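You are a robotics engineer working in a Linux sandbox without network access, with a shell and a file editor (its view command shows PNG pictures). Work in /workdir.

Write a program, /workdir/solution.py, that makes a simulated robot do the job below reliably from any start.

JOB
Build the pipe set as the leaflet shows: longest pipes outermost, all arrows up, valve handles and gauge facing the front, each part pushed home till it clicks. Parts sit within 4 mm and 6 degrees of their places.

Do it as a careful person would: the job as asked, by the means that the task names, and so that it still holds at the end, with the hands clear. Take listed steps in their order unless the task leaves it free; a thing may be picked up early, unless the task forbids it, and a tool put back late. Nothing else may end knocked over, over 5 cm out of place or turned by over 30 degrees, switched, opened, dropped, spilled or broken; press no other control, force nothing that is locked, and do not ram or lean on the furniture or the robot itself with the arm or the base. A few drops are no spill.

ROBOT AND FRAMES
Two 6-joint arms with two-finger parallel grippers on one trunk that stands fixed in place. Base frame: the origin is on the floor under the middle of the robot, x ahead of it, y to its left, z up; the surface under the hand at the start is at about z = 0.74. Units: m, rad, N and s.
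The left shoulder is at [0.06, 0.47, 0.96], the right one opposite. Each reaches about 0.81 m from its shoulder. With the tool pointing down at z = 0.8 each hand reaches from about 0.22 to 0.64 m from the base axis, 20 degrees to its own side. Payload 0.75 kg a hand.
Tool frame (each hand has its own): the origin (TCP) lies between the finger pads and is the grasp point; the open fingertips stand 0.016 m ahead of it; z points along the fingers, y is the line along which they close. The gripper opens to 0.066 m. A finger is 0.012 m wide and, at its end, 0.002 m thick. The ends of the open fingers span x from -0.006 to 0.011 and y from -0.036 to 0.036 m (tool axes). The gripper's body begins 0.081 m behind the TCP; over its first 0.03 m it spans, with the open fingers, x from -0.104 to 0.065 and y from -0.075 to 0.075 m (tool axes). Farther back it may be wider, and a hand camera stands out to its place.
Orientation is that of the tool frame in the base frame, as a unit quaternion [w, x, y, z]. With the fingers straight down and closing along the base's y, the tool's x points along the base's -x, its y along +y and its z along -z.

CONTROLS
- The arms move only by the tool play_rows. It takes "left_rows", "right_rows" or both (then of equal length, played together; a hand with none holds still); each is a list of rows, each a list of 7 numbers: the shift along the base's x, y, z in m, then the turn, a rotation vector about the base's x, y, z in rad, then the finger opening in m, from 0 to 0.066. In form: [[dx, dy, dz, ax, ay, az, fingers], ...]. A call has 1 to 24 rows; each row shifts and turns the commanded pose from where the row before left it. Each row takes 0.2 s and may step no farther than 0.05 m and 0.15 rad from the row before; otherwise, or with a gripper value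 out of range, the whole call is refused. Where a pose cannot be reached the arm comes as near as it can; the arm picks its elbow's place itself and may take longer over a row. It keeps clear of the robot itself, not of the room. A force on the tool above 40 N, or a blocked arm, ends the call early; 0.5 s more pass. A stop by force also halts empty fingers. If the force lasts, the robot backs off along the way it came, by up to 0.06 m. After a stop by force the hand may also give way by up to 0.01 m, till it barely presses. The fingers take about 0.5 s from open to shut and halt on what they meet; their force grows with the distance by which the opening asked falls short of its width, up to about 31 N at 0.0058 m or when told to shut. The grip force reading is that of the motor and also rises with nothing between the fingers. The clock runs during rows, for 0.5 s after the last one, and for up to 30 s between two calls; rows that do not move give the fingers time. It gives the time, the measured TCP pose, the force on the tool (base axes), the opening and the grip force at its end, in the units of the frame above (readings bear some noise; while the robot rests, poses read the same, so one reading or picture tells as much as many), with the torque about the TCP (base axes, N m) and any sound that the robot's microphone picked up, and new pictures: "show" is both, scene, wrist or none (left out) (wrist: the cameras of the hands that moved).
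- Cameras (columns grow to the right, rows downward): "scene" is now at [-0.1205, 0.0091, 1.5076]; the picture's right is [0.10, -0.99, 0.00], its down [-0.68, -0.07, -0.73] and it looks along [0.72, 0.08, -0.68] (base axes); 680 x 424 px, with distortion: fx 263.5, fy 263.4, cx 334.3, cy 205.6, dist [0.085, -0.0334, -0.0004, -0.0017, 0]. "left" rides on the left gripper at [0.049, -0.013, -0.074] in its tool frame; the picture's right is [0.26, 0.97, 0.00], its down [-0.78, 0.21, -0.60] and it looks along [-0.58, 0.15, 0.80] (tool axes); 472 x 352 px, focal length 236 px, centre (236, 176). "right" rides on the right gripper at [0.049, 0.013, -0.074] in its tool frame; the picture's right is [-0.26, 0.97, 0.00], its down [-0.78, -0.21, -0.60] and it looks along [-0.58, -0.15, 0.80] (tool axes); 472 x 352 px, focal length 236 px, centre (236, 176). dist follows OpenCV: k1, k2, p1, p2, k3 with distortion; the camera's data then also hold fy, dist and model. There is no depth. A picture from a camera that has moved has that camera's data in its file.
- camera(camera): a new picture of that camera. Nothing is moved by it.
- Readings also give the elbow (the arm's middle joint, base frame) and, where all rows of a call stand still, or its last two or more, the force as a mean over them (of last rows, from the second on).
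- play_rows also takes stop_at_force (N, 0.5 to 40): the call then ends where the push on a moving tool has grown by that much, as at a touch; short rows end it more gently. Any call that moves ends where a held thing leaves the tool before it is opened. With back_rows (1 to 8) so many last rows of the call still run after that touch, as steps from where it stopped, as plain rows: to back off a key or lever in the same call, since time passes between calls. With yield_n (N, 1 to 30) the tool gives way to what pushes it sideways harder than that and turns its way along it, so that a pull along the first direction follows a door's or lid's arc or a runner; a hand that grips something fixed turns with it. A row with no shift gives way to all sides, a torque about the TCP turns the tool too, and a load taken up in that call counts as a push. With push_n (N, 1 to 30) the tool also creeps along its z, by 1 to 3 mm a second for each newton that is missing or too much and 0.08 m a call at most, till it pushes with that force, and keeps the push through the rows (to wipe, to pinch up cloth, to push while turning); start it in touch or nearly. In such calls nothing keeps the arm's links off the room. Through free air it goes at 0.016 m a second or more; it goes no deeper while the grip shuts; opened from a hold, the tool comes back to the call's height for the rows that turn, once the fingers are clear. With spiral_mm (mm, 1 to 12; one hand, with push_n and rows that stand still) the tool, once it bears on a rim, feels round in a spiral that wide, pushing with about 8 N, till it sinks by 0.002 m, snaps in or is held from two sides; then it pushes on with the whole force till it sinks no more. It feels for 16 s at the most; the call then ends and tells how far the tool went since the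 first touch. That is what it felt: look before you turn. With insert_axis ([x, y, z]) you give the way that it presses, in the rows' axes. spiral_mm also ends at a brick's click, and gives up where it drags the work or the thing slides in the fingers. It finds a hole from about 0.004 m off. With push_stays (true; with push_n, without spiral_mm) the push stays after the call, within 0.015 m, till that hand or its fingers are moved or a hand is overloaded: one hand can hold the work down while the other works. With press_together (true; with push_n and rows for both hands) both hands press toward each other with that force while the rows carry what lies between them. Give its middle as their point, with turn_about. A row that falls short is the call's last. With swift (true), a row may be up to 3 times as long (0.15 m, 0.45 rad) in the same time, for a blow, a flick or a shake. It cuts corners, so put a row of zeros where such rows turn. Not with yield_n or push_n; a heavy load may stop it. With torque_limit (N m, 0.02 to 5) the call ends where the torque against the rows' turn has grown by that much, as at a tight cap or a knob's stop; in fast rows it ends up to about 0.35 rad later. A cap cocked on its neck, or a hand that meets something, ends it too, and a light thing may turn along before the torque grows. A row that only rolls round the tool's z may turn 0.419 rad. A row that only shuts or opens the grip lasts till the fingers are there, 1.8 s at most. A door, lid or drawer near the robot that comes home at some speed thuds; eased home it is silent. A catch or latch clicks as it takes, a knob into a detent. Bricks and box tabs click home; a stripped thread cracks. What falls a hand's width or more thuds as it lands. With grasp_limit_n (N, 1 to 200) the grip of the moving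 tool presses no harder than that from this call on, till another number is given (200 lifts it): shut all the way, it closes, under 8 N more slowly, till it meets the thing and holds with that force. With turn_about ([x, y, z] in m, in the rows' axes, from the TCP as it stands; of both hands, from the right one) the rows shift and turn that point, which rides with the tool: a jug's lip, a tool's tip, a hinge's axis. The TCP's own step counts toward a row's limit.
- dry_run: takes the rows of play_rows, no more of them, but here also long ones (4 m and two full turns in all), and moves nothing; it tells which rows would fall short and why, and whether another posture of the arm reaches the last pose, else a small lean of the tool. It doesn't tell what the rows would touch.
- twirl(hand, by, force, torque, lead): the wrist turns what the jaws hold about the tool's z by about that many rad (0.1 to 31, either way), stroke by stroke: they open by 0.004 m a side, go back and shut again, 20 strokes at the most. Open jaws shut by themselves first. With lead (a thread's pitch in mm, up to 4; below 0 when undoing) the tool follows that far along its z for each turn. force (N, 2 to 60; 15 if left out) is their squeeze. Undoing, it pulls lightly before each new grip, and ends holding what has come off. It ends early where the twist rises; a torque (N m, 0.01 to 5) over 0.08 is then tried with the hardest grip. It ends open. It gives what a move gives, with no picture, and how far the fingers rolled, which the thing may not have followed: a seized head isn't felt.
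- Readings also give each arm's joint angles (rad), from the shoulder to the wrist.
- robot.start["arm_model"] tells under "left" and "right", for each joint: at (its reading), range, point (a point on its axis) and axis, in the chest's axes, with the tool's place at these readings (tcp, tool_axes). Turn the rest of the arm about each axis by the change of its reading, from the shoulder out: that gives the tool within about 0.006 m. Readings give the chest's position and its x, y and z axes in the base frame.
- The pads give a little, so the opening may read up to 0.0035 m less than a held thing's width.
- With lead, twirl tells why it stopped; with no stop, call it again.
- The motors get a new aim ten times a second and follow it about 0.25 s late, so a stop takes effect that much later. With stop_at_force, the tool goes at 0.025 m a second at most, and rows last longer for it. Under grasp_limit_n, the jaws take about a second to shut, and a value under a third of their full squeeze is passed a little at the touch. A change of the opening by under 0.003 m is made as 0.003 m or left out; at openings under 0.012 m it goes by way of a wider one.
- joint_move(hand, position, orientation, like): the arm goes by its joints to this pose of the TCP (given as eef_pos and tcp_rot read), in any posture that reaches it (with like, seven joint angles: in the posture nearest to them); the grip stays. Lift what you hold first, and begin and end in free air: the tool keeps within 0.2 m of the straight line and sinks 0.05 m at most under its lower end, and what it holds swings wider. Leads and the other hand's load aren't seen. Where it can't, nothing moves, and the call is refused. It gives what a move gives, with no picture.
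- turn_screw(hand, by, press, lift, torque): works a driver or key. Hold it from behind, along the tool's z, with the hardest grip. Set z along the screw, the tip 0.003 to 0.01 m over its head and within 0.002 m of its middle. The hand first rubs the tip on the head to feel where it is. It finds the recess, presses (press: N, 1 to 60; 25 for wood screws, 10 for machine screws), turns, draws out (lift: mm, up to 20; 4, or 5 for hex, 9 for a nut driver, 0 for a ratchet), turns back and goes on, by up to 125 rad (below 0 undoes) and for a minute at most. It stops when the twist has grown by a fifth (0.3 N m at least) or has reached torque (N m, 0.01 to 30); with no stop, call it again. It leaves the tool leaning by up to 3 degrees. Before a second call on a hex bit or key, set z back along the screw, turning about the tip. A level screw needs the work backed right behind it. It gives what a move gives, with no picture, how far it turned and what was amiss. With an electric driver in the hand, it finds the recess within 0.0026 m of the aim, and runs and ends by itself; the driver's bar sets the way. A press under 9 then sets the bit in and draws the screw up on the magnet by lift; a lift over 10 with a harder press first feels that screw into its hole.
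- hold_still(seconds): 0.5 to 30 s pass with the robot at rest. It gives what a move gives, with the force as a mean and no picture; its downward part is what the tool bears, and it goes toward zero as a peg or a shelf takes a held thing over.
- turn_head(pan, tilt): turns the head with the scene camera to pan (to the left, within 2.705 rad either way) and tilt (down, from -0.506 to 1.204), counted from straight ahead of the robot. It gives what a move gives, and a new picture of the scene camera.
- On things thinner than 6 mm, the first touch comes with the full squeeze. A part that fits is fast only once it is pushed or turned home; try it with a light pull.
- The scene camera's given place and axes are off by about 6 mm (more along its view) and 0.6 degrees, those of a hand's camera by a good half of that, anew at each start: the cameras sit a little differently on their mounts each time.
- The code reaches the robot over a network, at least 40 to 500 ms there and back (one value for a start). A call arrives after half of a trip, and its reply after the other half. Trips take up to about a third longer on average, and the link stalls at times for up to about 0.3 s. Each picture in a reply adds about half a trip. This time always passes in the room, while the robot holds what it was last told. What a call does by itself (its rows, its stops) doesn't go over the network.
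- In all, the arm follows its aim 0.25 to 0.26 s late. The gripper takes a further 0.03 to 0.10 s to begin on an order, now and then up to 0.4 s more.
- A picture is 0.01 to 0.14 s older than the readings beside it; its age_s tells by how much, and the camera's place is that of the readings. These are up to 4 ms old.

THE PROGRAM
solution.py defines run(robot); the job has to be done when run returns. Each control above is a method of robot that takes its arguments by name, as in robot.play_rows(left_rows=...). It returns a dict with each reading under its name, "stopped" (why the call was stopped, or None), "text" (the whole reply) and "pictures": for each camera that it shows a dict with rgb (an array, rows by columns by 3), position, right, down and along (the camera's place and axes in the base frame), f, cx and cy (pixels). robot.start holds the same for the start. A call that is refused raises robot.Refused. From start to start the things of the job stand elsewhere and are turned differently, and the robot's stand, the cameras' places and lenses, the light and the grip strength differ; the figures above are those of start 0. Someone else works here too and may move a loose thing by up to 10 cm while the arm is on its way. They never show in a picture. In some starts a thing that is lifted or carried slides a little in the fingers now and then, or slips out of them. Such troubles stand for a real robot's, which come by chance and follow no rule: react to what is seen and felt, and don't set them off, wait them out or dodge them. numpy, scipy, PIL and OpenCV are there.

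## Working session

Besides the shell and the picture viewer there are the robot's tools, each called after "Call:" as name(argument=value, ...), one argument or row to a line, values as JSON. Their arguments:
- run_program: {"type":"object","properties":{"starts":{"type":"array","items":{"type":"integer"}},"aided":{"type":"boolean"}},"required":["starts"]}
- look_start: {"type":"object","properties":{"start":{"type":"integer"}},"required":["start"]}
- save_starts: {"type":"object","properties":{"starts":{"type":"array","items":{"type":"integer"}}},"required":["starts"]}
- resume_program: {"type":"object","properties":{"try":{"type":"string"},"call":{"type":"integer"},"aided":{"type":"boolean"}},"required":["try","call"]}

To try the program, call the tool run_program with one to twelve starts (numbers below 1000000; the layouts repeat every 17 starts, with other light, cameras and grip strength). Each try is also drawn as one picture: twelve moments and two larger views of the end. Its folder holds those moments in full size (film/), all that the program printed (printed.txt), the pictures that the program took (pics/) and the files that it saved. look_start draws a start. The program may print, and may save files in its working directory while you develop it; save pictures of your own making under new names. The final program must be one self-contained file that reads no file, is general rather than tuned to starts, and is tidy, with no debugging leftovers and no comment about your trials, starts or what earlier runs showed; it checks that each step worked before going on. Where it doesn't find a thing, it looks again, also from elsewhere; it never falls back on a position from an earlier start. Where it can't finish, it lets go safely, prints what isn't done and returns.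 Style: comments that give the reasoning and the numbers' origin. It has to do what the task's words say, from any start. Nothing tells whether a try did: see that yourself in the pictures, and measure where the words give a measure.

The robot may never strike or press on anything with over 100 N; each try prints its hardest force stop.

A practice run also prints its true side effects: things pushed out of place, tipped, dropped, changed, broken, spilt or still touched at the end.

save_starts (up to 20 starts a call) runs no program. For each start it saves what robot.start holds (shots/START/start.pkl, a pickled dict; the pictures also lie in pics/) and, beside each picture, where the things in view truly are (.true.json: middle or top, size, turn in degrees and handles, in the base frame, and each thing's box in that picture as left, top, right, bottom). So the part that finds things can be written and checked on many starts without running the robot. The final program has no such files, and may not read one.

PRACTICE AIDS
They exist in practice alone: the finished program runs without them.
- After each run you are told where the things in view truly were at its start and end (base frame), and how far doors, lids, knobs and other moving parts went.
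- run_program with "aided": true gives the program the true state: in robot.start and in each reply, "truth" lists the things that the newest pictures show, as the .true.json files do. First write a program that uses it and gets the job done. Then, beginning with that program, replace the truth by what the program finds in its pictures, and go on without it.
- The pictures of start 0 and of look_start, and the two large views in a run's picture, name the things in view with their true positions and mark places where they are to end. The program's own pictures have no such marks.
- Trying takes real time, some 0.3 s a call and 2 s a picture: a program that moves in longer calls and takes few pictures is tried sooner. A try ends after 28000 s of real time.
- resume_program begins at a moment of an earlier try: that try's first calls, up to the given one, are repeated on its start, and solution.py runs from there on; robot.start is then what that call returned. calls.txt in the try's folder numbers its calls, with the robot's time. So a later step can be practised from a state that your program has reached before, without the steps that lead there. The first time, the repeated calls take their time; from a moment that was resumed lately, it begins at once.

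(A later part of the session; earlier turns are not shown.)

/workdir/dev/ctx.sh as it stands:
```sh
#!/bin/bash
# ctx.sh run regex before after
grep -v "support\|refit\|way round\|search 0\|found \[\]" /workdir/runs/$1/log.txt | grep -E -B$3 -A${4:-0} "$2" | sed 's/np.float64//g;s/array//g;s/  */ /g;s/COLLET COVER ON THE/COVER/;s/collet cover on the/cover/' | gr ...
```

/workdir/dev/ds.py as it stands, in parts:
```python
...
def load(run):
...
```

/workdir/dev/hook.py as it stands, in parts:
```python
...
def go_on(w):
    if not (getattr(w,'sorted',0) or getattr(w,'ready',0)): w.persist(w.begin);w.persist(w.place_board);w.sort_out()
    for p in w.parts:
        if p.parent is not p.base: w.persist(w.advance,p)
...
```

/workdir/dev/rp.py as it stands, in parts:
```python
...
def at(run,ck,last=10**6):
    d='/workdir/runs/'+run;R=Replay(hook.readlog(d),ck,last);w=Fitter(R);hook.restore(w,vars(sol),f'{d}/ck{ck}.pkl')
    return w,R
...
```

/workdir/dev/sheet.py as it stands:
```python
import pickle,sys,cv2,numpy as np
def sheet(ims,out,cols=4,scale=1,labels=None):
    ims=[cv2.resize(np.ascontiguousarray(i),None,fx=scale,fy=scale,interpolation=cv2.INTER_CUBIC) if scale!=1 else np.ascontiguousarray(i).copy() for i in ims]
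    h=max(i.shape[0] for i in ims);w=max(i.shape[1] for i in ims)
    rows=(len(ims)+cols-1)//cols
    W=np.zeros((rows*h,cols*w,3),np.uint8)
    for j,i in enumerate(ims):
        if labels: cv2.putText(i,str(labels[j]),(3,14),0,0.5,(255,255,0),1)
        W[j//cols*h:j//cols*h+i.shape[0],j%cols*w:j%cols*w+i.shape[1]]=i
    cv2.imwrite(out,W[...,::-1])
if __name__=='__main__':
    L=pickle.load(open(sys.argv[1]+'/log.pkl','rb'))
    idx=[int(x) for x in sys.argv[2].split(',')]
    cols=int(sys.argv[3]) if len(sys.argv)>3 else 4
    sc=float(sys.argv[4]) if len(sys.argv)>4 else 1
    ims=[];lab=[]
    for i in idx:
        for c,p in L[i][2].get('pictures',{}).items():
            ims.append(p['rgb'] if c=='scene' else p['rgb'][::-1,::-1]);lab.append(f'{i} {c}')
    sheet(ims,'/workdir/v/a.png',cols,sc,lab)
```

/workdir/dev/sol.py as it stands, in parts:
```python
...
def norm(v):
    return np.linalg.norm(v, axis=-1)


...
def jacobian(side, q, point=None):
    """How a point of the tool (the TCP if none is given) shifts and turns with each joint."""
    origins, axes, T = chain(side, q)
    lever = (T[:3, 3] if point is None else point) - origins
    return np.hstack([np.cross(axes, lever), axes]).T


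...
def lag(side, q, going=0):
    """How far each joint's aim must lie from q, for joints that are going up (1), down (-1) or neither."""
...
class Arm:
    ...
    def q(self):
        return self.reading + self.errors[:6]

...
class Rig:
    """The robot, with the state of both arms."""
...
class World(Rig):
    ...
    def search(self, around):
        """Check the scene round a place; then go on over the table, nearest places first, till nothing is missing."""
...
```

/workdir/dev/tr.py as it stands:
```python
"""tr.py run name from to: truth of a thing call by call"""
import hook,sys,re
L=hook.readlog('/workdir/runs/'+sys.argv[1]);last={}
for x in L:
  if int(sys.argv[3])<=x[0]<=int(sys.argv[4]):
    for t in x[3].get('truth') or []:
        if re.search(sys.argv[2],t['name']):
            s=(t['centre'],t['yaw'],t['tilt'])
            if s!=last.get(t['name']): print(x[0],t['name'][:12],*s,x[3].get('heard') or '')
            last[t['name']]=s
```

```bash
cd /workdir/dev; cat > t57.py <<'E'
from rp import *
import sys
run,ck,last=sys.argv[1],int(sys.argv[2]),int(sys.argv[3])
w,R=at(run,ck,last);np.set_printoptions(precision=1,suppress=True,linewidth=200)
f0=sol.Rig.follow
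def follow(s,paths):
    f0(s,paths)
    for a,p in paths.items():
        print(R.n,a.side,'n',len(p),'q',a.q.round(2).tolist(),'miss',(p[-1]-a.q)*1e3,'bias',a.bias*1e3,'go',a.going,'aim-q',(a.aim-a.reading-sol.lag(a.side,a.q))*1e3,'span',np.ptp(p,axis=0)*1e3,a.force)
sol.Rig.follow=follow
sol.LOG=lambda *a:print('   ',R.n,*a) if re.search('miss|down|wigg',str(a[0])) else 0
try: hook.go_on(w)
except Done: pass
E
ls ../runs/027_start127/ck5*; python3 t57.py 027_start127 515 531 2>&1 | cut -c1-250
```

```text
../runs/027_start127/ck515.pkl
../runs/027_start127/ck53.pkl
../runs/027_start127/ck531.pkl
../runs/027_start127/ck557.pkl
../runs/027_start127/ck573.pkl
../runs/027_start127/ck585.pkl
516 right n 19 q [0.59, 0.69, 0.76, 0.23, 1.57, -1.08] miss [  1.8 -21.8  39.6  -2.2 -20.5   0.6] bias [ -1.5  -9.6  19.3   2.9 -20.   -3.7] go [-1.  1. -1. -1. -1. -1.] aim-q [ -4.8 -14.4  48.9  -0.3 -39.2  -6.4] span [643.7 228.6 808.2  63.8 608.8 
517 left n 22 q [-1.18, 0.94, 0.68, 0.83, 0.97, -0.68] miss [  0.7   2.9 -13.5   3.2   5.   -0.2] bias [ 3.   3.4 -2.7  0.5 -2.1  3.8] go [ 1.  1. -1. -1.  1.  1.] aim-q [  7.5  19.3 -18.1  -0.2   1.4   6.7] span [ 851.5 1320.7 1368.5  919.5  279.6  
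    518     miss [-0.7  5.3 41.9  0.3 -0.1 -0.7]
519 right n 5 q [0.59, 0.68, 0.82, 0.24, 1.53, -1.09] miss [ 1.3 -9.8 17.5 -2.5 -7.2 -7.5] bias [ -0.8 -13.6  20.    1.7 -20.   -7.5] go [ 1. -1.  1.  1. -1. -1.] aim-q [  4.  -32.2  42.8   2.4 -28.2 -14.2] span [ 0.6 19.9 69.6  4.7 43.9 18.8] [ 9.7 
    520     miss [-0.8  1.7 30.8  0.   0.3 -0.2]
521 right n 6 q [0.59, 0.68, 0.8, 0.24, 1.54, -1.09] miss [ -0.4  -4.   22.8  -2.  -10.8  -0.5] bias [ -1.  -15.6  20.    0.6 -20.   -7.7] go [ 1. -1.  1. -1. -1. -1.] aim-q [  2.9 -30.4  48.8  -2.4 -31.7 -11. ] span [ 1.6  4.8 33.4  3.1 28.4  6.7] [
    522     miss [-2.1  2.1 36.5  0.2  0.1  0.1]
523 right n 5 q [0.59, 0.67, 0.83, 0.24, 1.52, -1.1] miss [-0.2 -2.  11.4  0.4 -2.5 -0.6] bias [ -1.1 -16.6  20.    0.8 -20.   -8. ] go [-1. -1.  1. -1. -1. -1.] aim-q [ -5.4 -30.4  37.4  -1.  -23.4 -11.3] span [ 1.1  9.  37.2  0.3 27.8  6.6] [15.3 1
    524     miss [-0.9  1.9 33.3  0.5  0.2  0.1]
525 right n 5 q [0.59, 0.67, 0.82, 0.23, 1.53, -1.1] miss [ 1.  -2.9 17.4  1.9 -5.5  3.9] bias [ -0.6 -18.   20.    1.8 -20.   -6.1] go [-1. -1.  1. -1. -1. -1.] aim-q [ -4.3 -32.2  43.5   0.7 -26.4  -7.1] span [ 0.1  2.7 27.3  0.3 22.2  5. ] [15.3 1
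    526     miss [-0.2  2.9 35.2  0.3  0.1  0. ]
    527     down 18 [-1.8  2.4 26.8  0.8  0.6  0. ] [15.4  9.6  3.6]
    528     wiggled [-5.4  2.7 29.4  0.6  0.4  0.4] [ 7.   4.6 -0.3]
    529     down 18 [-3.4  1.7 27.   1.1  0.5  0.5] [ 3.8  3.4 -1.9]
    530     wiggled [-4.9  3.1 29.7  0.7  0.4  0.6] [ 0.  -1.7 -4. ]
    531     down 18 [-3.   1.7 26.9  0.9  0.5  0.5] [-0.7  0.7 -1.5]
Looking again: the gauge caught on the rim.
```

```bash
cd /workdir/dev; W=210 ./ctx.sh 027_start124 "caught on the rim" 14 0 | cut -c1-150; grep -c "caught on" ../runs/02[3-7]_*/log.txt | grep -v ":0"
```

```text
 379 932s miss [-1.5 0.3 35.5 -0.2 -0.3 0.1]
 381 936s miss [-2. 0.6 25.9 0.3 -0.3 0.4]
 383 939s miss [-1.3 0.8 27.4 -0.4 -0.2 0. ]
 385 942s miss [-1.7 1.3 35.1 0.1 0.5 0.2]
 387 945s miss [-2.2 2.4 36.5 0.6 0.5 -0. ]
 388 947s down 18 [-3.5 2.6 27.8 1.2 0.5 0.3] [ 6.9 12.2 4.4]
 389 953s wiggled [-6.2 2.1 29. 0.4 0.8 0. ] [ -9.8 -19.4 0.3]
 390 954s down 18 [-4.6 1.1 27.8 1. 1. 0.4] [11.3 20.9 -1.8]
 391 960s wiggled [-6.4 3. 28.5 0.4 0.8 0. ] [ -9.9 -18.7 -0.6]
 392 962s down 18 [-4.1 1.5 27.9 1. 1.1 0.2] [ 8.3 17.2 -2.8]
 392 962s TROUBLE the check valve caught on the rim
--
 406 1002s miss [-2. -0.6 45.2 0. 0.2 0.2]
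 408 1006s miss [-0.6 2.7 36.8 0.4 0.7 0.2]
 410 1009s miss [-1.3 2.5 34.9 0.6 0.2 0.2]
 412 1012s miss [-1.6 2.3 36. 0.9 0.1 -0. ]
 414 1015s miss [-2. 2. 35.3 0.4 0.5 0.1]
 415 1017s down 18 [-3.2 3.3 27.6 1.1 0.7 0.3] [3.4 6.3 4. ]
 416 1022s wiggled [-6.2 3.6 29.8 0.7 0.5 -0.1] [ -9.9 -19.3 0.3]
 417 1024s down 18 [-4.4 2.5 27.6 1.1 0.7 0.1] [ 9.6 21. -2.8]
 418 1029s wiggled [-7.3 3.9 30. 0.5 0.5 0.1] [ -9.5 -19.8 -0.4]
 419 1031s down 18 [-3.6 2.4 27.5 1.2 0.4 0.2] [11. 22.5 -2.6]
 419 1031s TROUBLE the check valve caught on the rim
--
 491 1214s miss [ 2.3 3.1 39. 0.2 -0.3 0.3]
 493 1219s miss [-0.7 3.4 31.2 0.2 0.2 -0.5]
 495 1222s miss [-0.6 2.9 34.2 0.4 0.2 -0. ]
 497 1225s miss [-0.3 3.1 35.9 0.6 0.1 -0.3]
 499 1228s miss [-2.2 3.6 33.3 0.7 0.4 -0.1]
 500 1230s down 18 [-2.1 4.6 27.3 1.4 0.5 0.1] [18.2 8.6 5.5]
 501 1236s wiggled [-4.3 5.7 27.3 1. 0.1 -0. ] [19.9 9. 4. ]
 502 1238s down 18 [-2.3 4. 27.4 1.3 0.5 0.1] [8.5 4.9 1.7]
 503 1243s wiggled [-3.1 6.7 27.4 1. 0.1 -0.1] [19.2 8.2 3.2]
 504 1245s down 18 [-3.3 6.4 27.5 1.7 0.6 -0. ] [15. 7.5 2.7]
 504 1245s TROUBLE the gauge caught on the rim
--
 516 1276s miss [ 0.6 3.3 44.3 0.7 -0.2 0.2]
 518 1281s miss [-1.6 3.5 33.9 0.6 0.2 -0.8]
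 520 1284s miss [-0.9 3.4 33.7 0.5 0. 0. ]
 522 1287s miss [-0.9 4. 34.7 0.4 0.4 0.6]
 524 1290s miss [-0.8 4. 33.8 1. 0.3 -0.5]
 525 1292s down 18 [-2.9 5.2 26.5 1.3 0.9 -0.1] [4.6 1. 7.2]
 526 1298s wiggled [-5.1 5.7 26.7 1.1 -0. 0.2] [18.5 8.3 1.5]
 527 1299s down 18 [-3.9 4.7 26.4 1.6 0.4 0.2] [14.5 7.2 2.1]
 528 1305s wiggled [-3.4 6.7 26.5 1.1 0.1 0. ] [20.5 7.8 3.2]
 529 1306s down 18 [-2.7 5.8 26.5 1.8 0.3 -0.1] [14.4 8. 2.7]
 529 1306s TROUBLE the gauge caught on the rim
../runs/023_start63/log.txt:2
../runs/024_start66/log.txt:2
../runs/024_start67/log.txt:3
../runs/024_start68/log.txt:2
../runs/024_start81/log.txt:2
../runs/025_start87/log.txt:1
../runs/025_start88/log.txt:2
../runs/025_start94/log.txt:1
../runs/026_start102/log.txt:1
../runs/027_start122/log.txt:1
../runs/027_start124/log.txt:4
../runs/027_start127/log.txt:7
../runs/027_start129/log.txt:1
../runs/027_start132/log.txt:1
```

```bash
cd /workdir/dev; cat > t58.py <<'E'
from ds import *
import glob,pickle,sys
np.set_printoptions(precision=0,suppress=True,linewidth=220)
for d in sorted(glob.glob('/workdir/runs/'+sys.argv[1])):
    cks=sorted(int(re.search(r'ck(\d+)',f)[1]) for f in glob.glob(d+'/ck*.pkl'))
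    out={0:[],1:[]}
    for c in cks:
        S=pickle.load(open(f'{d}/ck{c}.pkl','rb'))
        for k,a in enumerate(S['arms']):
            q=a['reading']+a['errors'][:6];x=jacobian(a['side'],q)@a['bias']
            out[k].append(round(np.linalg.norm(x[:3])*1e3))
            if len(sys.argv)>2 and a['side']==sys.argv[2]: print(c,a['bias']*1e3,x*1e3,q.round(1).tolist())
    print(d.split('/')[-1],'L',*out[0][::3],'| R',*out[1][::3])
E
python3 t58.py '02[67]_*'; python3 t58.py 027_start127 right | head -60
```

```text
026_start102 L 0 1 2 3 0 2 3 3 3 3 2 3 2 | R 0 1 1 1 1 1 1 1 1 1 2 2 2
026_start103 L 0 2 2 2 3 2 4 2 3 4 5 4 3 3 | R 0 1 1 1 2 2 1 2 1 1 3 1 2 2
026_start105 L 0 2 1 3 2 1 2 3 4 3 4 2 2 3 5 | R 0 2 1 2 1 1 2 3 1 3 2 1 2 3 2
026_start106 L 0 2 0 0 1 1 3 3 0 1 1 2 5 | R 0 2 1 1 2 2 4 4 3 4 5 3 3
026_start107 L 0 1 1 1 2 3 2 3 4 1 4 2 3 2 2 2 | R 0 2 1 1 1 3 3 3 1 1 1 1 1 2 2 2
026_start108 L 0 1 2 2 1 1 2 1 1 1 1 1 | R 0 1 1 1 2 2 2 1 3 3 4 3
026_start111 L 0 0 1 1 1 1 2 3 2 3 2 4 5 5 | R 0 2 2 1 1 0 1 1 0 1 3 1 3 3
026_start113 L 0 1 1 2 1 0 2 2 2 2 3 3 4 4 | R 0 1 2 2 2 1 1 1 2 3 4 2 2 3
026_start115 L 0 1 1 1 1 1 1 1 2 2 3 2 4 1 2 5 2 | R 0 1 1 3 2 2 2 3 3 2 5 3 3 3 2 2 4
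026_start116 L 0 1 2 2 2 1 1 2 2 3 1 3 1 1 | R 0 1 1 1 1 2 3 3 2 4 4 3 2 5
026_start118 L 0 2 3 2 2 3 3 3 3 4 2 2 3 | R 0 2 0 1 1 1 1 2 2 2 2 1 2
026_start135 L 0 2 1 2 1 1 1 1 3 2 2 2 1 | R 0 1 1 1 1 1 1 2 2 1 3 1 4
027_start120 L 0 1 2 2 1 2 1 1 3 1 1 1 2 1 2 2 | R 0 1 2 1 1 2 1 1 2 1 1 1 3 2 3 2
027_start121 L 0 1 2 3 3 3 1 1 2 2 3 3 5 | R 0 1 1 1 1 2 1 3 1 3 1 2 1
027_start122 L 0 1 2 1 2 2 3 1 2 1 3 | R 0 1 1 1 1 3 3 2 1 2 4
027_start123 L 0 2 1 1 3 1 2 3 2 2 3 1 1 | R 0 1 1 1 1 2 3 1 3 3 2 1 2
027_start124 L 0 1 0 1 2 2 2 1 2 1 1 1 1 1 1 | R 0 2 0 1 1 1 2 2 8 4 5 4 4 4 4
027_start126 L 0 1 1 1 1 1 1 1 1 1 2 1 2 | R 0 1 1 2 1 1 2 2 2 6 3 3 3
027_start127 L 0 1 3 2 2 2 3 2 2 1 3 1 1 2 3 3 1 2 | R 0 1 1 1 1 1 3 2 2 3 2 5 5 3 2 2 4 2
027_start129 L 0 2 3 2 3 2 4 2 3 2 3 2 | R 0 1 1 1 1 1 1 2 1 3 3 2
027_start131 L 0 2 2 2 2 2 1 1 2 3 2 2 3 3 2 | R 0 1 1 1 1 1 1 2 2 2 2 2 3 2 2
027_start132 L 0 1 2 1 1 1 1 1 2 2 3 2 3 1 3 | R 0 2 2 1 3 1 2 1 2 1 2 1 1 1 2
027_start134 L 0 1 1 1 1 1 0 2 1 2 1 1 1 | R 0 1 1 1 1 2 2 2 2 3 3 2 4
027_start152 L 0 2 2 1 3 2 3 3 4 6 1 | R 0 1 1 1 2 3 1 2 2 2 2
0 [0. 0. 0. 0. 0. 0.] [0. 0. 0. 0. 0. 0.] [0.7, 0.1, 1.4, 0.0, 1.7, 0.7]
25 [-0.  0.  2.  1. -2.  2.] [-0. -0. -1. -1.  1. -2.] [0.6, 0.1, 1.6, 0.2, 1.7, 0.4]
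36 [-1. -2.  4.  2. -3. -1.] [-0. -0. -1.  2. -0. -1.] [0.3, -0.4, 2.1, 0.0, 1.2, -0.1]
53 [-1. -2.  4.  2. -3. -1.] [-0. -0. -1.  2. -0. -1.] [0.3, -0.4, 2.1, 0.0, 1.2, -0.1]
61 [-1. -2.  4.  2. -3. -1.] [-0. -0. -1.  2. -0. -1.] [0.3, -0.4, 2.1, 0.0, 1.2, -0.1]
75 [-1. -2.  4.  2. -3. -1.] [-0. -0. -1.  2. -0. -1.] [0.3, -0.4, 2.1, 0.0, 1.2, -0.1]
83 [-1. -2.  4.  2. -3. -1.] [-0. -0. -1.  2. -0. -1.] [0.3, -0.4, 2.1, 0.0, 1.2, -0.1]
96 [-1. -2.  4.  2. -3. -1.] [-0. -0. -1.  2. -0. -1.] [0.3, -0.4, 2.1, 0.0, 1.2, -0.1]
116 [-2. -2.  3. -1. -5.  2.] [ 0. -0.  0.  3.  3.  1.] [1.2, 0.6, 1.6, -1.3, 0.5, 1.8]
131 [-1. -2.  3.  0. -1.  0.] [-0. -0. -0.  1. -0. -1.] [0.3, -0.4, 2.1, 0.0, 1.2, -0.1]
147 [-1.  1. -0.  2. -1. -4.] [ 1. -0. -0.  2. -2. -1.] [0.4, 0.8, 1.3, 1.2, 1.1, -1.5]
163 [-1. -0.  1.  1. -1. -0.] [ 0. -0. -0.  1. -0. -1.] [0.3, -0.4, 2.1, 0.0, 1.2, -0.1]
180 [-0. -3.  5.  1. -2.  2.] [-0. -0.  0.  1.  1. -1.] [1.2, 1.0, 0.7, -0.8, 1.0, 1.1]
196 [-4. -3.  3.  4.  1. -2.] [-1. -1. -0.  3.  2. -3.] [0.3, -0.4, 2.1, 0.0, 1.2, -0.1]
213 [-3. -3.  5.  7. -3. -6.] [ 1. -2.  1.  1. -3. -7.] [0.3, 0.5, 1.8, 1.5, 0.8, -1.9]
242 [-1. -2.  5.  2. -3. -6.] [-0. -1.  0.  1. -3. -1.] [0.3, 0.5, 1.7, 1.0, 1.0, -1.7]
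257 [-2. -3.  4. -0. -3. -1.] [ 1. -1.  0. -0. -2. -3.] [0.5, 0.7, 1.7, 0.8, 1.2, -2.4]
273 [-0. -5.  9. -8. -2. 10.] [-0. -1.  1.  1. -1. -2.] [1.0, 0.7, 1.3, -0.9, 0.5, 1.2]
290 [-2. -5.  6. -4.  1.  6.] [-2. -2. -1. -3.  1. -7.] [0.3, -0.4, 2.1, 0.0, 1.2, -0.1]
305 [-1. -2.  5. -0. -1.  2.] [-1. -1. -0. -1.  2. -3.] [0.6, 0.3, 2.0, 1.2, 0.4, -1.7]
322 [-2. -2.  3. -0.  2.  3.] [-1. -1. -1. -1.  3. -4.] [0.3, -0.4, 2.1, 0.0, 1.2, -0.1]
340 [-1. -4.  4.  2.  4.  2.] [ 0. -1.  1.  1.  1. -5.] [1.3, 0.9, 1.0, -1.3, 0.8, 2.3]
354 [-2. -2.  8.  6. -5. -9.] [-0. -1. -1.  2. -2. -3.] [0.8, 0.7, 1.7, 1.1, 0.9, -2.2]
370 [ 1. -3.  8. -1.  1.  5.] [-2. -1. -1. -2.  1. -2.] [1.0, 0.6, 1.5, -0.9, 1.0, 1.8]
384 [-1. -3. 10. -1. -8.  3.] [-1. -1. -1.  2. -0. -3.] [0.7, 0.5, 1.8, -0.3, 0.6, -2.1]
396 [ -1.  -7.  13.   5. -11.  -2.] [-1. -1. -0.  6. -1. -4.] [0.8, 0.3, 1.6, 0.4, 0.9, -2.0]
415 [-0. -5. 13.  5. -7. -2.] [-1. -2. -2. -3.  4. -8.] [0.7, 0.6, 1.5, 1.2, 0.6, -1.7]
433 [-2.  1.  5. -7. -0. 12.] [-1. -2. -1. -2. -0. -8.] [0.3, 0.3, 2.1, -0.8, 0.7, 1.6]
455 [  0. -11.  19.  -2.  -6.  10.] [-1. -2.  0.  2. -1. -5.] [1.0, 0.8, 0.9, -0.5, 1.3, 1.2]
471 [-2.  3.  5. -1. -1.  8.] [-1. -2. -2. -1.  1. -5.] [0.7, 0.7, 1.8, -1.2, 1.2, 2.4]
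497 [  1.  -9.  18. -20.  -3.  20.] [-1. -2.  0. -1. -4. -1.] [1.1, 0.8, 1.0, -1.0, 0.6, 1.3]
515 [ -2.  -6.  15.   4. -18.  -4.] [-1. -1. -1. -0. -8. -5.] [-0.1, 0.5, 1.6, 0.3, 1.0, -1.3]
531 [ -1. -18.  20.   2. -20.  -6.] [  0.  -0.   4.  12. -15.   1.] [0.6, 0.7, 0.9, 0.2, 1.5, -1.1]
557 [ -1. -20.  20.  -1. -20.  -6.] [  0.  -0.   5.  11. -18.   0.] [0.6, 0.7, 0.8, 0.3, 1.5, -1.1]
573 [ -4.  -4.  10.   5. -13.  -4.] [ 0. -1. -1.  5. -5. -5.] [0.4, 0.5, 1.6, 0.2, 1.2, -2.1]
585 [ -3.  -8.  17.   4. -19.  -3.] [-1. -1. -1.  5. -8. -6.] [0.4, 0.4, 1.7, 0.3, 1.2, -2.1]
601 [  0. -20.  20.  -2. -20.  -5.] [  0.  -0.   5.  10. -18.   0.] [0.6, 0.7, 0.7, 0.2, 1.6, -1.1]
626 [  1. -20.  20.  -1. -20.  -4.] [ -0.   0.   5.  10. -17.  -1.] [0.6, 0.7, 0.8, 0.3, 1.5, -1.1]
643 [  1.  -5.  14.   3. -16.  -4.] [-1. -0. -2.  4. -6. -0.] [0.5, 0.4, 1.7, 0.3, 1.2, -2.0]
655 [  1.  -8.  18.   7. -18.  -3.] [-2. -0. -1.  6. -5. -4.] [0.6, 0.4, 1.8, 0.3, 1.0, -2.0]
671 [  3. -20.  20.  -1. -20.  -4.] [ -1.   1.   5.  11. -17.   1.] [0.6, 0.7, 0.8, 0.2, 1.5, -1.1]
691 [  3. -19.  20.  -0. -20.  -5.] [ -1.   1.   5.  11. -17.   3.] [0.6, 0.7, 0.8, 0.3, 1.5, -1.1]
707 [  1.  -3.  12.   6. -16.  -4.] [-1.  1. -2.  6. -6. -1.] [0.4, 0.5, 1.6, 0.2, 1.2, -2.1]
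720 [  2.  -3.  11.   4. -15.  -2.] [-1.  1. -1.  4. -6. -1.] [0.4, 0.4, 1.7, 0.3, 1.1, -2.1]
740 [  3. -15.  20.  -2. -20.   1.] [ -1.   1.   2.   6. -13.  -3.] [0.6, 0.7, 0.8, 0.2, 1.6, -1.1]
756 [  6. -11.  16.  -4. -16.   5.] [ -2.   0.  -2.   1. -11.   1.] [0.3, -0.4, 2.1, 0.0, 1.2, -0.1]
772 [  4.  -7.  12.  -3. -14.   4.] [-2.  0.  1.  5. -6. -2.] [0.9, 0.4, 1.4, 0.3, 0.5, -0.7]
788 [  8.  -6.  12.  -6. -10.   8.] [-2.  1. -2. -3. -4.  1.] [0.3, -0.4, 2.1, 0.0, 1.2, -0.1]
808 [  7.  -3.  11.  -2. -11.   4.] [-3.  1. -2. -5.  0. -3.] [0.5, 0.2, 1.9, 1.0, 0.7, -0.9]
826 [ 4.  1.  7.  2. -5.  2.] [-1.  1. -2.  1.  2.  2.] [0.3, -0.4, 2.1, 0.0, 1.2, -0.1]
843 [ 3. -1.  9.  2. -7. -2.] [-1.  1. -2.  0.  2. -1.] [0.7, 0.6, 1.0, 0.8, 1.1, -1.1]
859 [  3.  -2.   9.   5. -14.   0.] [-1.  1. -1.  4. -5. -4.] [0.5, 0.4, 2.0, 0.2, 1.0, -2.5]
874 [ 4. -1.  6.  6. -9. -5.] [-1.  1. -2. -7.  1. -6.] [0.5, 0.4, 2.1, 1.9, 1.4, -2.2]
893 [ 7.  0.  5. -2. -4.  3.] [-3.  2. -2. -0.  1.  8.] [1.0, -0.0, 1.8, -0.5, 0.4, 0.4]
027_start127 L 0 1 3 2 2 2 3 2 2 1 3 1 1 2 3 3 1 2 | R 0 1 1 1 1 1 3 2 2 3 2 5 5 3 2 2 4 2
```

```bash
cd /workdir/dev; cat > t59.py <<'E'
from ds import *
import glob,pickle,sys,hook
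np.set_printoptions(precision=1,suppress=True,linewidth=220)
X_=[];Y_=[]
for run in sys.argv[1:]:
    d='/workdir/runs/'+run
    cks=set(int(re.search(r'ck(\d+)',f)[1]) for f in glob.glob(d+'/ck*.pkl'))
    f=open(d+'/log.bin','rb');cum={s:np.zeros((3,6)) for s in('left','right')};nrows={s:0 for s in cum}
    while True:
        try: n,name,k,r=pickle.load(f)
        except EOFError: break
        if name=='joint_move': cum[k['hand']][:]=0;nrows[k['hand']]=0
        if name=='play_rows':
            for s in cum:
                if s+'_rows' in k:
                    a=np.array(k[s+'_rows'])[:,:6];nrows[s]+=int((abs(a).sum(1)>0).sum())
                    for j,dec in enumerate((3,4,5)): cum[s][j]+=(a.round(dec)-a).sum(0)
        if n in cks and n>25:
            S=pickle.load(open(f'{d}/ck{n}.pkl','rb'))
            for a in S['arms']:
                q=a['reading']+a['errors'][:6];x=jacobian(a['side'],q)@a['bias']
                if abs(q[1]+.4)<.1:
                    X_.append(cum[a['side']].copy());Y_.append(x)
                    if run==sys.argv[1]: print(n,a['side'],nrows[a['side']],x*1e3,cum[a['side']][1]*1e3)
X_=np.array(X_);Y_=np.array(Y_)
for j in range(3): print(j+3,[round(np.corrcoef(X_[:,j,i],Y_[:,i])[0,1],2) for i in range(6)],X_[:,j].std(0)*1e3,Y_.std(0)*1e3)
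E
python3 t59.py 027_start127 027_start124 027_start121 027_start132 027_start134 027_start131
```

```text
36 right 125 [-0.4 -0.1 -0.7  1.6 -0.1 -0.5] [-0.2  0.8  0.   0.1 -0.2 -0.9]
53 right 125 [-0.4 -0.1 -0.7  1.6 -0.1 -0.5] [-0.2  0.8  0.   0.1 -0.2 -0.9]
61 right 125 [-0.4 -0.1 -0.7  1.6 -0.1 -0.5] [-0.2  0.8  0.   0.1 -0.2 -0.9]
75 right 125 [-0.4 -0.1 -0.7  1.6 -0.1 -0.5] [-0.2  0.8  0.   0.1 -0.2 -0.9]
83 right 125 [-0.4 -0.1 -0.7  1.6 -0.1 -0.5] [-0.2  0.8  0.   0.1 -0.2 -0.9]
96 right 125 [-0.4 -0.1 -0.7  1.6 -0.1 -0.5] [-0.2  0.8  0.   0.1 -0.2 -0.9]
131 right 159 [-0.3 -0.4 -0.4  0.6 -0.2 -1.4] [-0.3  0.5  0.2  0.1 -0.4 -1.1]
163 right 187 [ 0.1 -0.1 -0.1  0.9 -0.3 -0.8] [ 0.1  0.5  0.1 -0.  -0.6 -1. ]
196 right 235 [-0.8 -0.8 -0.3  3.1  2.1 -2.7] [ 0.1  0.7 -0.3 -0.3 -0.5 -1.2]
257 left 1387 [ 0.8  0.1 -0.4 -0.3  1.6 -2.1] [-2.3 -0.7  0.1  0.8  0.5 -0.4]
290 right 545 [-1.5 -1.9 -0.7 -3.3  1.  -6.8] [ 0.3  1.1  0.1 -0.8 -0.8 -1.8]
322 right 573 [-0.9 -0.9 -0.6 -0.8  3.3 -4. ] [ 0.3  0.9  0.3 -0.8 -0.5 -1.8]
354 left 1818 [ 0.8  1.  -0.7  0.8 -0.3  1.3] [-1.5 -0.8  1.   2.4  1.3 -0.2]
384 left 1848 [ 0.6  0.9 -1.2 -0.1  0.6  1.7] [-1.4 -0.8  1.1  2.4  1.5 -0.2]
433 left 2009 [ 0.8  0.7 -1.   3.5 -0.2  1. ] [-1.3 -0.3  0.6  2.5  1.7 -0.4]
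471 left 2033 [ 0.9  0.8 -0.7 -0.2 -0.4  0.8] [-1.1 -0.3  0.5  2.3  1.7 -0.5]
515 left 2067 [ 0.9  0.3 -0.8 -0.5 -1.3 -0.8] [-1.3 -0.2  0.5  2.4  1.8 -0.9]
573 left 2202 [ 1.4  1.1 -0.6  5.4 -4.9 -3.3] [-1.4 -0.4  0.9  2.6  1.9 -0.8]
585 left 2202 [ 1.4  1.2 -0.6  5.4 -4.9 -3.3] [-1.4 -0.4  0.9  2.6  1.9 -0.8]
643 left 2371 [ 0.8  1.5 -1.7  0.3 -4.7  1.7] [-1.2 -0.7  1.2  2.7  1.5 -0.6]
655 left 2371 [ 0.8  1.5 -1.7  0.3 -4.7  1.7] [-1.2 -0.7  1.2  2.7  1.5 -0.6]
707 left 2512 [-0.2  1.5 -2.3  2.1 -2.7  0.7] [-1.4 -1.5  1.2  3.3  1.9 -0.6]
720 left 2512 [-0.2  1.5 -2.3  2.1 -2.7  0.7] [-1.4 -1.5  1.2  3.3  1.9 -0.6]
756 right 2567 [ -1.6   0.4  -1.6   1.3 -11.1   0.5] [ 2.  -0.8  1.9 -1.1 -2.4 -3.3]
788 right 2596 [-1.6  0.7 -2.2 -3.2 -4.2  1.3] [ 1.9 -0.8  2.3 -1.2 -2.3 -3.3]
826 right 2677 [-0.9  1.3 -2.2  1.4  2.4  1.8] [ 1.7 -0.6  2.  -1.1 -2.4 -3.7]
859 left 3083 [ 1.1  1.1 -1.6  0.6 -4.5  3.6] [-0.6 -1.3  2.1  4.5  2.3 -0.2]
3 [np.float64(-0.13), np.float64(0.27), np.float64(-0.06), np.float64(-0.06), np.float64(-0.08), np.float64(0.08)] [10.7 12.8  9.7 14.9  7.5  9. ] [1.  1.  1.  1.9 2.9 2.6]
4 [np.float64(-0.86), np.float64(-0.88), np.float64(-0.82), np.float64(0.26), np.float64(-0.25), np.float64(-0.11)] [0.9 1.  0.9 1.3 0.9 1.2] [1.  1.  1.  1.9 2.9 2.6]
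5 [np.float64(0.09), np.float64(0.45), np.float64(-0.0), np.float64(-0.05), np.float64(0.17), np.float64(-0.11)] [0.1 0.1 0.1 0.2 0.1 0.1] [1.  1.  1.  1.9 2.9 2.6]
```

```bash
cd /workdir/dev; ls ../runs/027_start152/ck3[89]*; W=200 ./lg.sh 027_start152 393 410; sed -n 30,60p rp.py; grep -n "def peg_board_solids" -A10 s/p2_shapes.py; python3 tr.py 027_start152 'peg|gauge|check' 0 409; python3 rp.py 027_start152 393 403,409 2 1.6 2>&1 | tail -5
```

```text
../runs/027_start152/ck39.pkl
../runs/027_start152/ck393.pkl
 393 897s measure (([-0.1, 0.2, 0.4, -0.6, 0.2, -0.2]), 0.74) (([ 0.1, 0.3, -0.2, -0. , -0. , -0. ]), 0.13) (([-0.4, 0.2, 0.1, 0. , -0. , -0.1]), 0.75)
 393 897s support board [1232. 1600.] 0.77
 393 897s check [-0.2 -0.2 0.3 -0.6 0.2 -0.2]
 401 922s support check valve [292. 441.] 0.66
 401 922s way round check valve [14. 5.4] 
 401 922s inspect 2 [ 0.5 0.6 -0.8] [-0.2 -0.3 -0. ]
 401 922s CHECK VALVE pick right 2.42 pitch 0 at [-1.6 6.8 20. ] q [ 0.2 0.6 1.8 -0. 0.8 0.8]
 403 930s refit [ 0.8 -0.3 -0.7] [-0.2 -0.3 0.2] [117. 111. 112. 114. 86. 107. 113.] [205. 249.]
 403 930s support check valve [205. 249.] 0.82
 406 935s at [ -2. -1.6 -11.3 -0.1 0.5 -0.7] [-0.1 -0.5 4.8]
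 407 936s width 24.9 29.4 33.0
 409 938s refit [ 0. -0.1 14.6] [0. 2.5 0.5] [ 15. 7. 80. 23. -33. -28. -24.] [161. 219.]
 409 938s CHECK VALVE seat right 0.53 pitch 92 at [ 5.8 19.8 19.1] q [ 0.9 0.9 1.5 -2. 1.3 2.4]
 410 942s TROUBLE the part has slipped out
    def fit1(views,free,scene,*a,**k):
        r=fit0(views,free,scene,*a,**k)
        if R.n in calls: ims[R.n]=[ov(v,scene,list(r),float(sys.argv[5]) if len(sys.argv)>5 else 1.4) for v in views[-3:]]
        return r
    sol.fit=fit1
    if os.environ.get('V'): sol.LOG=lambda *a:print(R.n,*[round(x,2) if isinstance(x,float) else x for x in a])
    try: hook.go_on(w)
    except (Done,Trouble): pass
    finally: sheet(sum(ims.values(),[]),'/workdir/v/a.png',int(sys.argv[4]) if len(sys.argv)>4 else 2)
258:def peg_board_solids():
259-    pegs = ((-72, -42), (-3.5, -42), (64, -42), (-73, 42), (16, 42), (75, 42))
260-    return [box((-100, 100), (-67.5, 67.5), (0, 12), WOOD), *(rod((*p, 12), (*p, 32), 6, WOOD) for p in pegs)]
261-
262-
263-# A finger, by slices along the tool's z: z, x from, x to, and how far its inner and outer faces
264-# lie beyond half the opening. From the task's figures and the other hand's view of it.
265-FINGER = np.array([(16, -1, 8, 0, 2), (0, -7, 12, 0.5, 9), (-17.5, -14, 16, 2, 17), (-37.5, -24, 24, 4.5, 25),
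266-                   (-52, -29, 28, 6, 28), (-72, -23, 21, 6, 28)])
267-# The rest of the hand as boxes: cross bar, motor, the big and the small camera, wrist.
268-HAND_BOXES = [((-37, 21), (-76, 76), (-96, -72)), ((-42, 14), (-24, 24), (-135, -96)),
0 check valve [0.49, -0.387, 0.767] 58.0 90 
0 push-on gaug [0.569, -0.416, 0.803] -83.0 0 
358 push-on gaug [0.571, -0.416, 0.803] -82.0 0 
405 check valve [0.491, -0.387, 0.767] 58.0 90 
407 check valve [0.493, -0.386, 0.767] 58.0 90 
408 check valve [0.491, -0.386, 0.795] 50.0 92 
409 check valve [0.492, -0.386, 0.795] 50.0 92 
```

```bash
cd /workdir/dev; cat s/p9_grips.py
```

```text
# ----------------------------------------------------------------------------------------------
# Planning how to hold a part. Where no grip serves both to pick it up and to put it in, it is
# passed to the other hand or set down on the table on the way.
# ----------------------------------------------------------------------------------------------

PAD_X = 3 * MM      # the middle of the pads lies this far from the TCP, towards the camera
STAND_OFF = 0.045   # the fingers come and go in a straight line over this distance
LIFT = 0.035        # clears the pipe stand's holes, which are 21 mm deep
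HOVER = 0.015       # the first gap between a part and what it goes in
LEAST_ROOM = 2.5 * MM
SET_DOWN_COST, PASSING_COST = 4, 3.5  # a poor grip costs about 1, a tight fit for the hand about as much
TURNS = np.arange(24) * 15 * DEG


@dataclass
class Grips:
    """Tool poses in a part's frame. Those in one row are the same but for the part's symmetry."""
    T: np.ndarray
    width: np.ndarray
    opening: np.ndarray
    cost: np.ndarray


@dataclass(eq=False)
class Part(Thing):
    sites: list = ()            # to grip: (middle, lines along which the fingers may close, width, cost), in mm
    base: Thing = None          # what it goes in or on
    seat: np.ndarray = None     # its pose there, in that thing's frame
    travel: float = DEPTH * MM  # from the first touch to home
    crown: np.ndarray = None    # where on its top the fingertips can press it home
    wings: list = ()            # the sides to which its handle or dial stands out
    off: np.ndarray = None      # how far from home it was seen after it had clicked and been let go

    def roll_sight(self, d):
        """How well its turn about its own z shows, from 0 to 1, to a camera in the direction d (its own axes)."""
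        sights = [(1 - (d @ np.cross(Z, wing)) ** 2) * (d @ wing > -0.5) for wing in self.wings]
        return np.max(sights, 0) if sights else 1

    def variants(self, T):
        """Tool poses in the part's frame that come to the same as T."""
        return T[..., None, :, :] if self.front else pose(R=spin(2, TURNS)) @ T[..., None, :, :]

    @cached_property
    def grips(self):
        return self.find_grips(TURNS, (4, 11))

    @cached_property
    def fine_grips(self):
        return self.find_grips(spread(2 * np.pi, 6 * DEG), (5, 10, 13))

    def find_grips(self, pitches, depths):
        """All grips in which only the pads touch it, each with the least opening that gets the fingers on and off.

        A depth tells how far ahead of the TCP the site lies; the nearer to the fingertips, the less sure the hold.
        """
        T, rows = [], []
        for (middle, lines, width, cost), depth in itertools.product(self.sites, depths):
            R = np.vstack([along(line) @ spin(0, np.pi / 2) @ spin(1, pitches) for line in lines])
            T.append(pose(np.array(middle) * MM, R) @ pose((-PAD_X, 0, -depth * MM)))
            rows += [(width * MM, cost + ((depth - 4) / 9) ** 2)] * len(R)
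        T, (width, cost), tree = np.vstack(T), np.transpose(rows), tree_of(self.shape.points)
        if not self.front:
            T = pose(R=spin(2, RNG.uniform(0, TURNS[1], len(T)))) @ T  # so that their variants fill each other's gaps
        # The fingers must be clear all the way as they shut, of a valve's handle for one.
        unsolved = np.all([room_among(tree, hand_balls(T, width + 2 * gap), 5 * MM) > min(gap, 3 * MM) - 0.7 * MM
                           for gap in np.array([0, 2, 4, 6.5, 9]) * MM], 0)
        opening = np.zeros(len(T))
        for wider in np.array([13, 21, 30]) * MM:
            tried, room = np.minimum(width + wider, WIDE), np.where(unsolved, 5 * MM, -1)
            for back in np.linspace(0, STAND_OFF, 4):
                room = room_among(tree, hand_balls(T @ pose(-back * Z), tried), room)
            opening[room > 4 * MM], unsolved = tried[room > 4 * MM], unsolved & (room <= 4 * MM)
        return Grips(*(x[opening > 0] for x in (self.variants(T), width, opening, cost)))


def awkwardness(q, T):
    """The cost of working in a posture: near a joint's limit, or with the camera not looking from below."""
    return np.where(leeway(q) > 0.08, 2 * np.exp(-leeway(q).clip(0) / 0.14) + 0.6 * abs(T[..., 2, 0] + 0.7), np.inf)


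def tightness(space, T, width, opening, rise):
    """The cost of coming to each tool pose with open fingers and of rising from it with the part, or the reverse."""
    cost, q = np.zeros(len(T)), joints_for(space.arm.side, T)
    room = np.full(len(T), 12 * MM)
    stages = [(T @ pose(-back * Z), opening, 0) for back in np.linspace(0, STAND_OFF, 4)]
    # Shut on the part, the fingers are bound to be near what it sits in.
    stages += [(pose(up[:, None] * Z) @ T, width, 2 * MM) for up in np.linspace(0, rise, 4)]
    for stage, fingers, allowed in stages:
        Q = joints_for(space.arm.side, stage)
        cost[(leeway(Q) < 0.03) | (abs(Q - q).max(1) > 0.9)] = np.inf
        left = (room > LEAST_ROOM) & (cost == 0)
        if left.any():
            room[left] = np.minimum(room[left], space.room(Q[left], fingers[left]) + allowed)
    cost += 3 * np.exp(-leeway(Q).clip(0) / 0.07)  # a part is lined up at the top, where the arm is stretched most
    return np.where(room > LEAST_ROOM, cost + 2.5 * np.exp(-room.clip(0) / (4 * MM)), np.inf)


def meeting(spaces, giver, grip, width, opening, offers):
    """A place over the table where one hand, with that grip, can pass a part to the other.

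    The offers are grips (with their costs) from which the taker can put it in. Gives the cost,
    the part's pose, and the taker's grip, width and opening.
    """
    arms = [spaces[giver].arm, spaces[1 - giver].arm]
    backs = pose(-np.linspace(0, STAND_OFF, 4)[:, None] * Z)
    swept = tree_of(np.vstack([apply(grip, hand_skin(width)), *apply(grip @ backs, hand_skin(opening))]))
    G, (wide, shut, cost) = offers.T.reshape(-1, 4, 4), np.repeat([offers.opening, offers.width, offers.cost], offers.T.shape[1], 1)
    room = room_among(swept, hand_balls(G, shut), 15 * MM)
    for back in backs:
        room = room_among(swept, hand_balls(G @ back, wide), room)
    cost = np.where(room > 6 * MM, cost + 2 * np.exp(-room.clip(0) / (6 * MM)), np.inf)
    for k in np.argsort(cost + RNG.uniform(0, 0.3, len(cost)))[:min(4, np.isfinite(cost).sum())]:
        n, side = 1500, np.sign(SHOULDER[arms[0].side][1])
        R = tool_axes(-side * RNG.uniform(0, 2, n), RNG.uniform(0, 1.9, n)) @ spin(2, RNG.uniform(-np.pi, np.pi, n))
        places = pose(RNG.uniform((spaces[0].edge + 0.08, -0.15, 0.9), (0.5, 0.15, 1.12), (n, 3)), R) @ inv(grip)
        Q = np.array([joints_for(arm.side, places[:, None] @ g @ backs[[0, -1]]) for arm, g in zip(arms, (grip, G[k]))])
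        ease = np.where(abs(Q[:, :, 0] - Q[:, :, 1]).max((0, 2)) < 0.6, leeway(Q).min((0, 2)), 0)
        for i in np.argsort(-np.minimum(ease, 0.45) + 0.2 * places[:, 2, 3])[:12]:
            links = [tree_of(arm_skin(arm.side, q[i, 0], WIDE)[-2 * len(LINK_SKIN):]) for arm, q in zip(arms, Q)]
            if ease[i] > 0.12 and all(
                    min(space.room(q[i], WIDE, enough=0.04).min(), tree.query(arm_skin(space.arm.side, q[i, 0], WIDE)[::9])[0].min())
                    > 0.03 for space, q, tree in zip((spaces[giver], spaces[1 - giver]), Q, links[::-1])):
                return cost[k] + PASSING_COST, places[i], G[k], shut[k], wide[k]
    return (np.inf,)


def cheapest(legs, resting, holding):
    """The least costs of having the part at each rest and in each grip, by putting it down and taking it up."""
    for _ in range(3):
        holding = np.minimum(holding, (resting[:, None, None] + legs).min(0))
        resting = np.r_[resting[:2], np.minimum(resting, (holding + legs).min((1, 2)) + SET_DOWN_COST)[2:]]
    return resting, holding


@dataclass
class Move:
    """What to do next: the arm is to pick, seat, set down or take over the part, which is then at that pose."""
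    kind: str
    arm: Arm
    place: np.ndarray
    grip: np.ndarray
    width: float
    opening: float
    cost: float
    rise: float = 0


class Planner:
    """Finds the cheapest way of a part to its seat.

    The rests are its pose now, its seat, and places on the table; the rises tell how high it is
    lifted from each. cost[rest, arm, grip, variant] starts as a hopeful guess, and the room round
    the hand is checked only where that promises most. Daring adds chance, so that a way that
    has failed is not taken for ever.
    """

    def __init__(self, spaces, part, rests, rises, daring=0):
        self.spaces, self.arms, self.rests, self.rises = spaces, [space.arm for space in spaces], rests, rises
        self.grips = part.fine_grips if spaces[0].brush else part.grips
        self.holder = part.parent if part.parent in self.arms else None
        if self.holder:
            as_held = (part.variants(inv(part.local)), self.holder.width + 2 * MM, self.holder.release, 0)
            self.grips = Grips(*(np.concatenate([old, [new]]) for old, new in zip(vars(self.grips).values(), as_held)))
        self.cost = np.full((len(rests), 2, *self.grips.T.shape[:2]), np.inf)
        for rest, cost in zip(rests, self.cost):
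            T = rest @ self.grips.T
            above = apply(T, HAND_CORNERS)[..., 2].min(-1) > TABLE_Z - 0.01
            for a, arm in enumerate(self.arms):
                cost[a][above] = awkwardness(joints_for(arm.side, T[above]), T[above])
        self.cost += (self.grips.cost + daring * RNG.exponential(size=(2, len(self.grips.T))))[..., None] / 2
        # At the seat, the hand's own camera should see the part's turn, and what it goes in: below one side of its foot.
        foot = part.shape.points[part.shape.points[:, 2] < MM]
        mouths = foot[[foot[:, 0].argmin(), foot[:, 0].argmax()]] - 0.025 * Z
        for a, arm in enumerate(self.arms):
            cameras, blind = (self.grips.T @ arm.camera()).reshape(-1, 4, 4), True
            for mouth in mouths:
                hidden = cast(mouth, unit(cameras[:, :3, 3] - mouth), [(part.shape.solids, np.eye(4))])[2] >= 0
                spot = apply(inv(cameras), mouth)
                blind &= hidden | (abs(spot[:, :2]) > (0.9, 0.68) * spot[:, 2:]).any(1)
            lacks = 1.5 * blind + 0.8 * (1 - part.roll_sight(unit(cameras[:, :3, 3] - part.middle)))
            self.cost[1, a] += lacks.reshape(self.grips.T.shape[:2])
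        self.checked = np.isinf(self.cost)

    def check(self, promise):
        """Add the tightness to the entries with the best promise among those not yet checked."""
        promise = np.where(self.checked, np.inf, promise).ravel()
        some = np.argpartition(promise, 200)[:200]
        r, a, k, s = np.unravel_index(some[np.isfinite(promise[some])], self.cost.shape)
        for n in set(a):
            i = r[a == n], n, k[a == n], s[a == n]
            self.cost[i] += tightness(self.spaces[n], self.rests[i[0]] @ self.grips.T[i[2:]],
                                      self.grips.width[i[2]], self.grips.opening[i[2]], self.rises[i[0]])
            self.checked[i] = True

    def picking_cost(self, lean=np.pi):
        """The cost of the best grip where the part is now, with fingers that are at most so far from pointing down."""
        only = np.full(self.cost.shape, np.inf)
        only[0, :, angle_between((self.rests[0] @ self.grips.T)[..., :3, 2], -Z) <= lean] = 0
        while not (self.checked | np.isinf(only)).flat[(self.cost + only).argmin()]:
            self.check(self.cost + only)
        return (self.cost + only).min()

    def offers(self, a):
        """The best grips with which that arm can seat the part."""
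        only = np.full(self.cost.shape[:2] + (1, 1), np.inf)
        only[1, a] = 0
        for _ in range(3):
            self.check(self.cost + only)
        cost = np.where(self.checked[1, a], self.cost[1, a], np.inf).min(1) + self.grips.cost / 2
        k = np.argsort(cost)[:600 // self.grips.T.shape[1]]
        return Grips(self.grips.T[k], self.grips.width[k], self.grips.opening[k], cost[k])

    def best_move(self, aside=False):
        """The first move of the cheapest way to the seat, or aside to any of the other rests."""
        grips, nowhere = self.grips, np.full(len(self.rests), np.inf)
        start, goal, holding = nowhere.copy(), nowhere.copy(), np.full(self.cost.shape[1:3], np.inf)
        goal[np.s_[2:] if aside else 1] = 0
        if self.holder:
            holding[self.arms.index(self.holder), -1] = 0
        else:
            start[0] = 0
        # What it takes to finish from each grip by way of the other hand; a guess till a meeting is planned.
        offers, meetings, passing = [] if aside else [self.offers(1), self.offers(0)], {}, np.full_like(holding, np.inf)
        for a, offer in enumerate(offers):
            passing[a] = PASSING_COST + offer.cost.min() + 1.5
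        for _ in range(200):
            guess = self.cost + 0.5 * ~self.checked
            to_rest, to_grip = cheapest(guess.min(-1), start, holding)
            from_rest, from_grip = cheapest(guess.min(-1), goal, passing)
            taking = guess + (to_rest[:, None, None] + from_grip)[..., None]
            putting = guess + (to_grip + from_rest[:, None, None])[..., None]
            total, through = (to_grip + from_grip).min(), np.minimum(taking, putting)
            a, k = np.unravel_index((to_grip + passing).argmin(), passing.shape)
            if np.isinf(total):
                break
            if (through[~self.checked] < total + 1e-6).any():
                self.check(through)
            elif (to_grip + passing)[a, k] < total + 1e-6 and (a, k) not in meetings:
                meetings[a, k] = meeting(self.spaces, a, grips.T[k, 0], grips.width[k], grips.opening[k], offers[a])
                passing[a, k] = meetings[a, k][0]
            else:
                break
        if self.holder:
            a, k = self.arms.index(self.holder), len(grips.T) - 1
            ways = np.where(self.checked[:, a, k], putting[:, a, k], np.inf)
            if meetings.get((a, k), [np.inf])[0] < ways.min():
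                return Move("take_over", self.arms[1 - a], *meetings[a, k][1:], meetings[a, k][0])
            r, s = np.unravel_index(ways.argmin(), ways.shape)
        else:
            r, ways = 0, np.where(self.checked[0], taking[0], np.inf)
            a, k, s = np.unravel_index(ways.argmin(), ways.shape)
        return Move(("pick", "seat", "set_down")[min(r, 2)], self.arms[a], self.rests[r],
                    grips.T[k, s], grips.width[k], grips.opening[k], ways.min(), self.rises[r])
```

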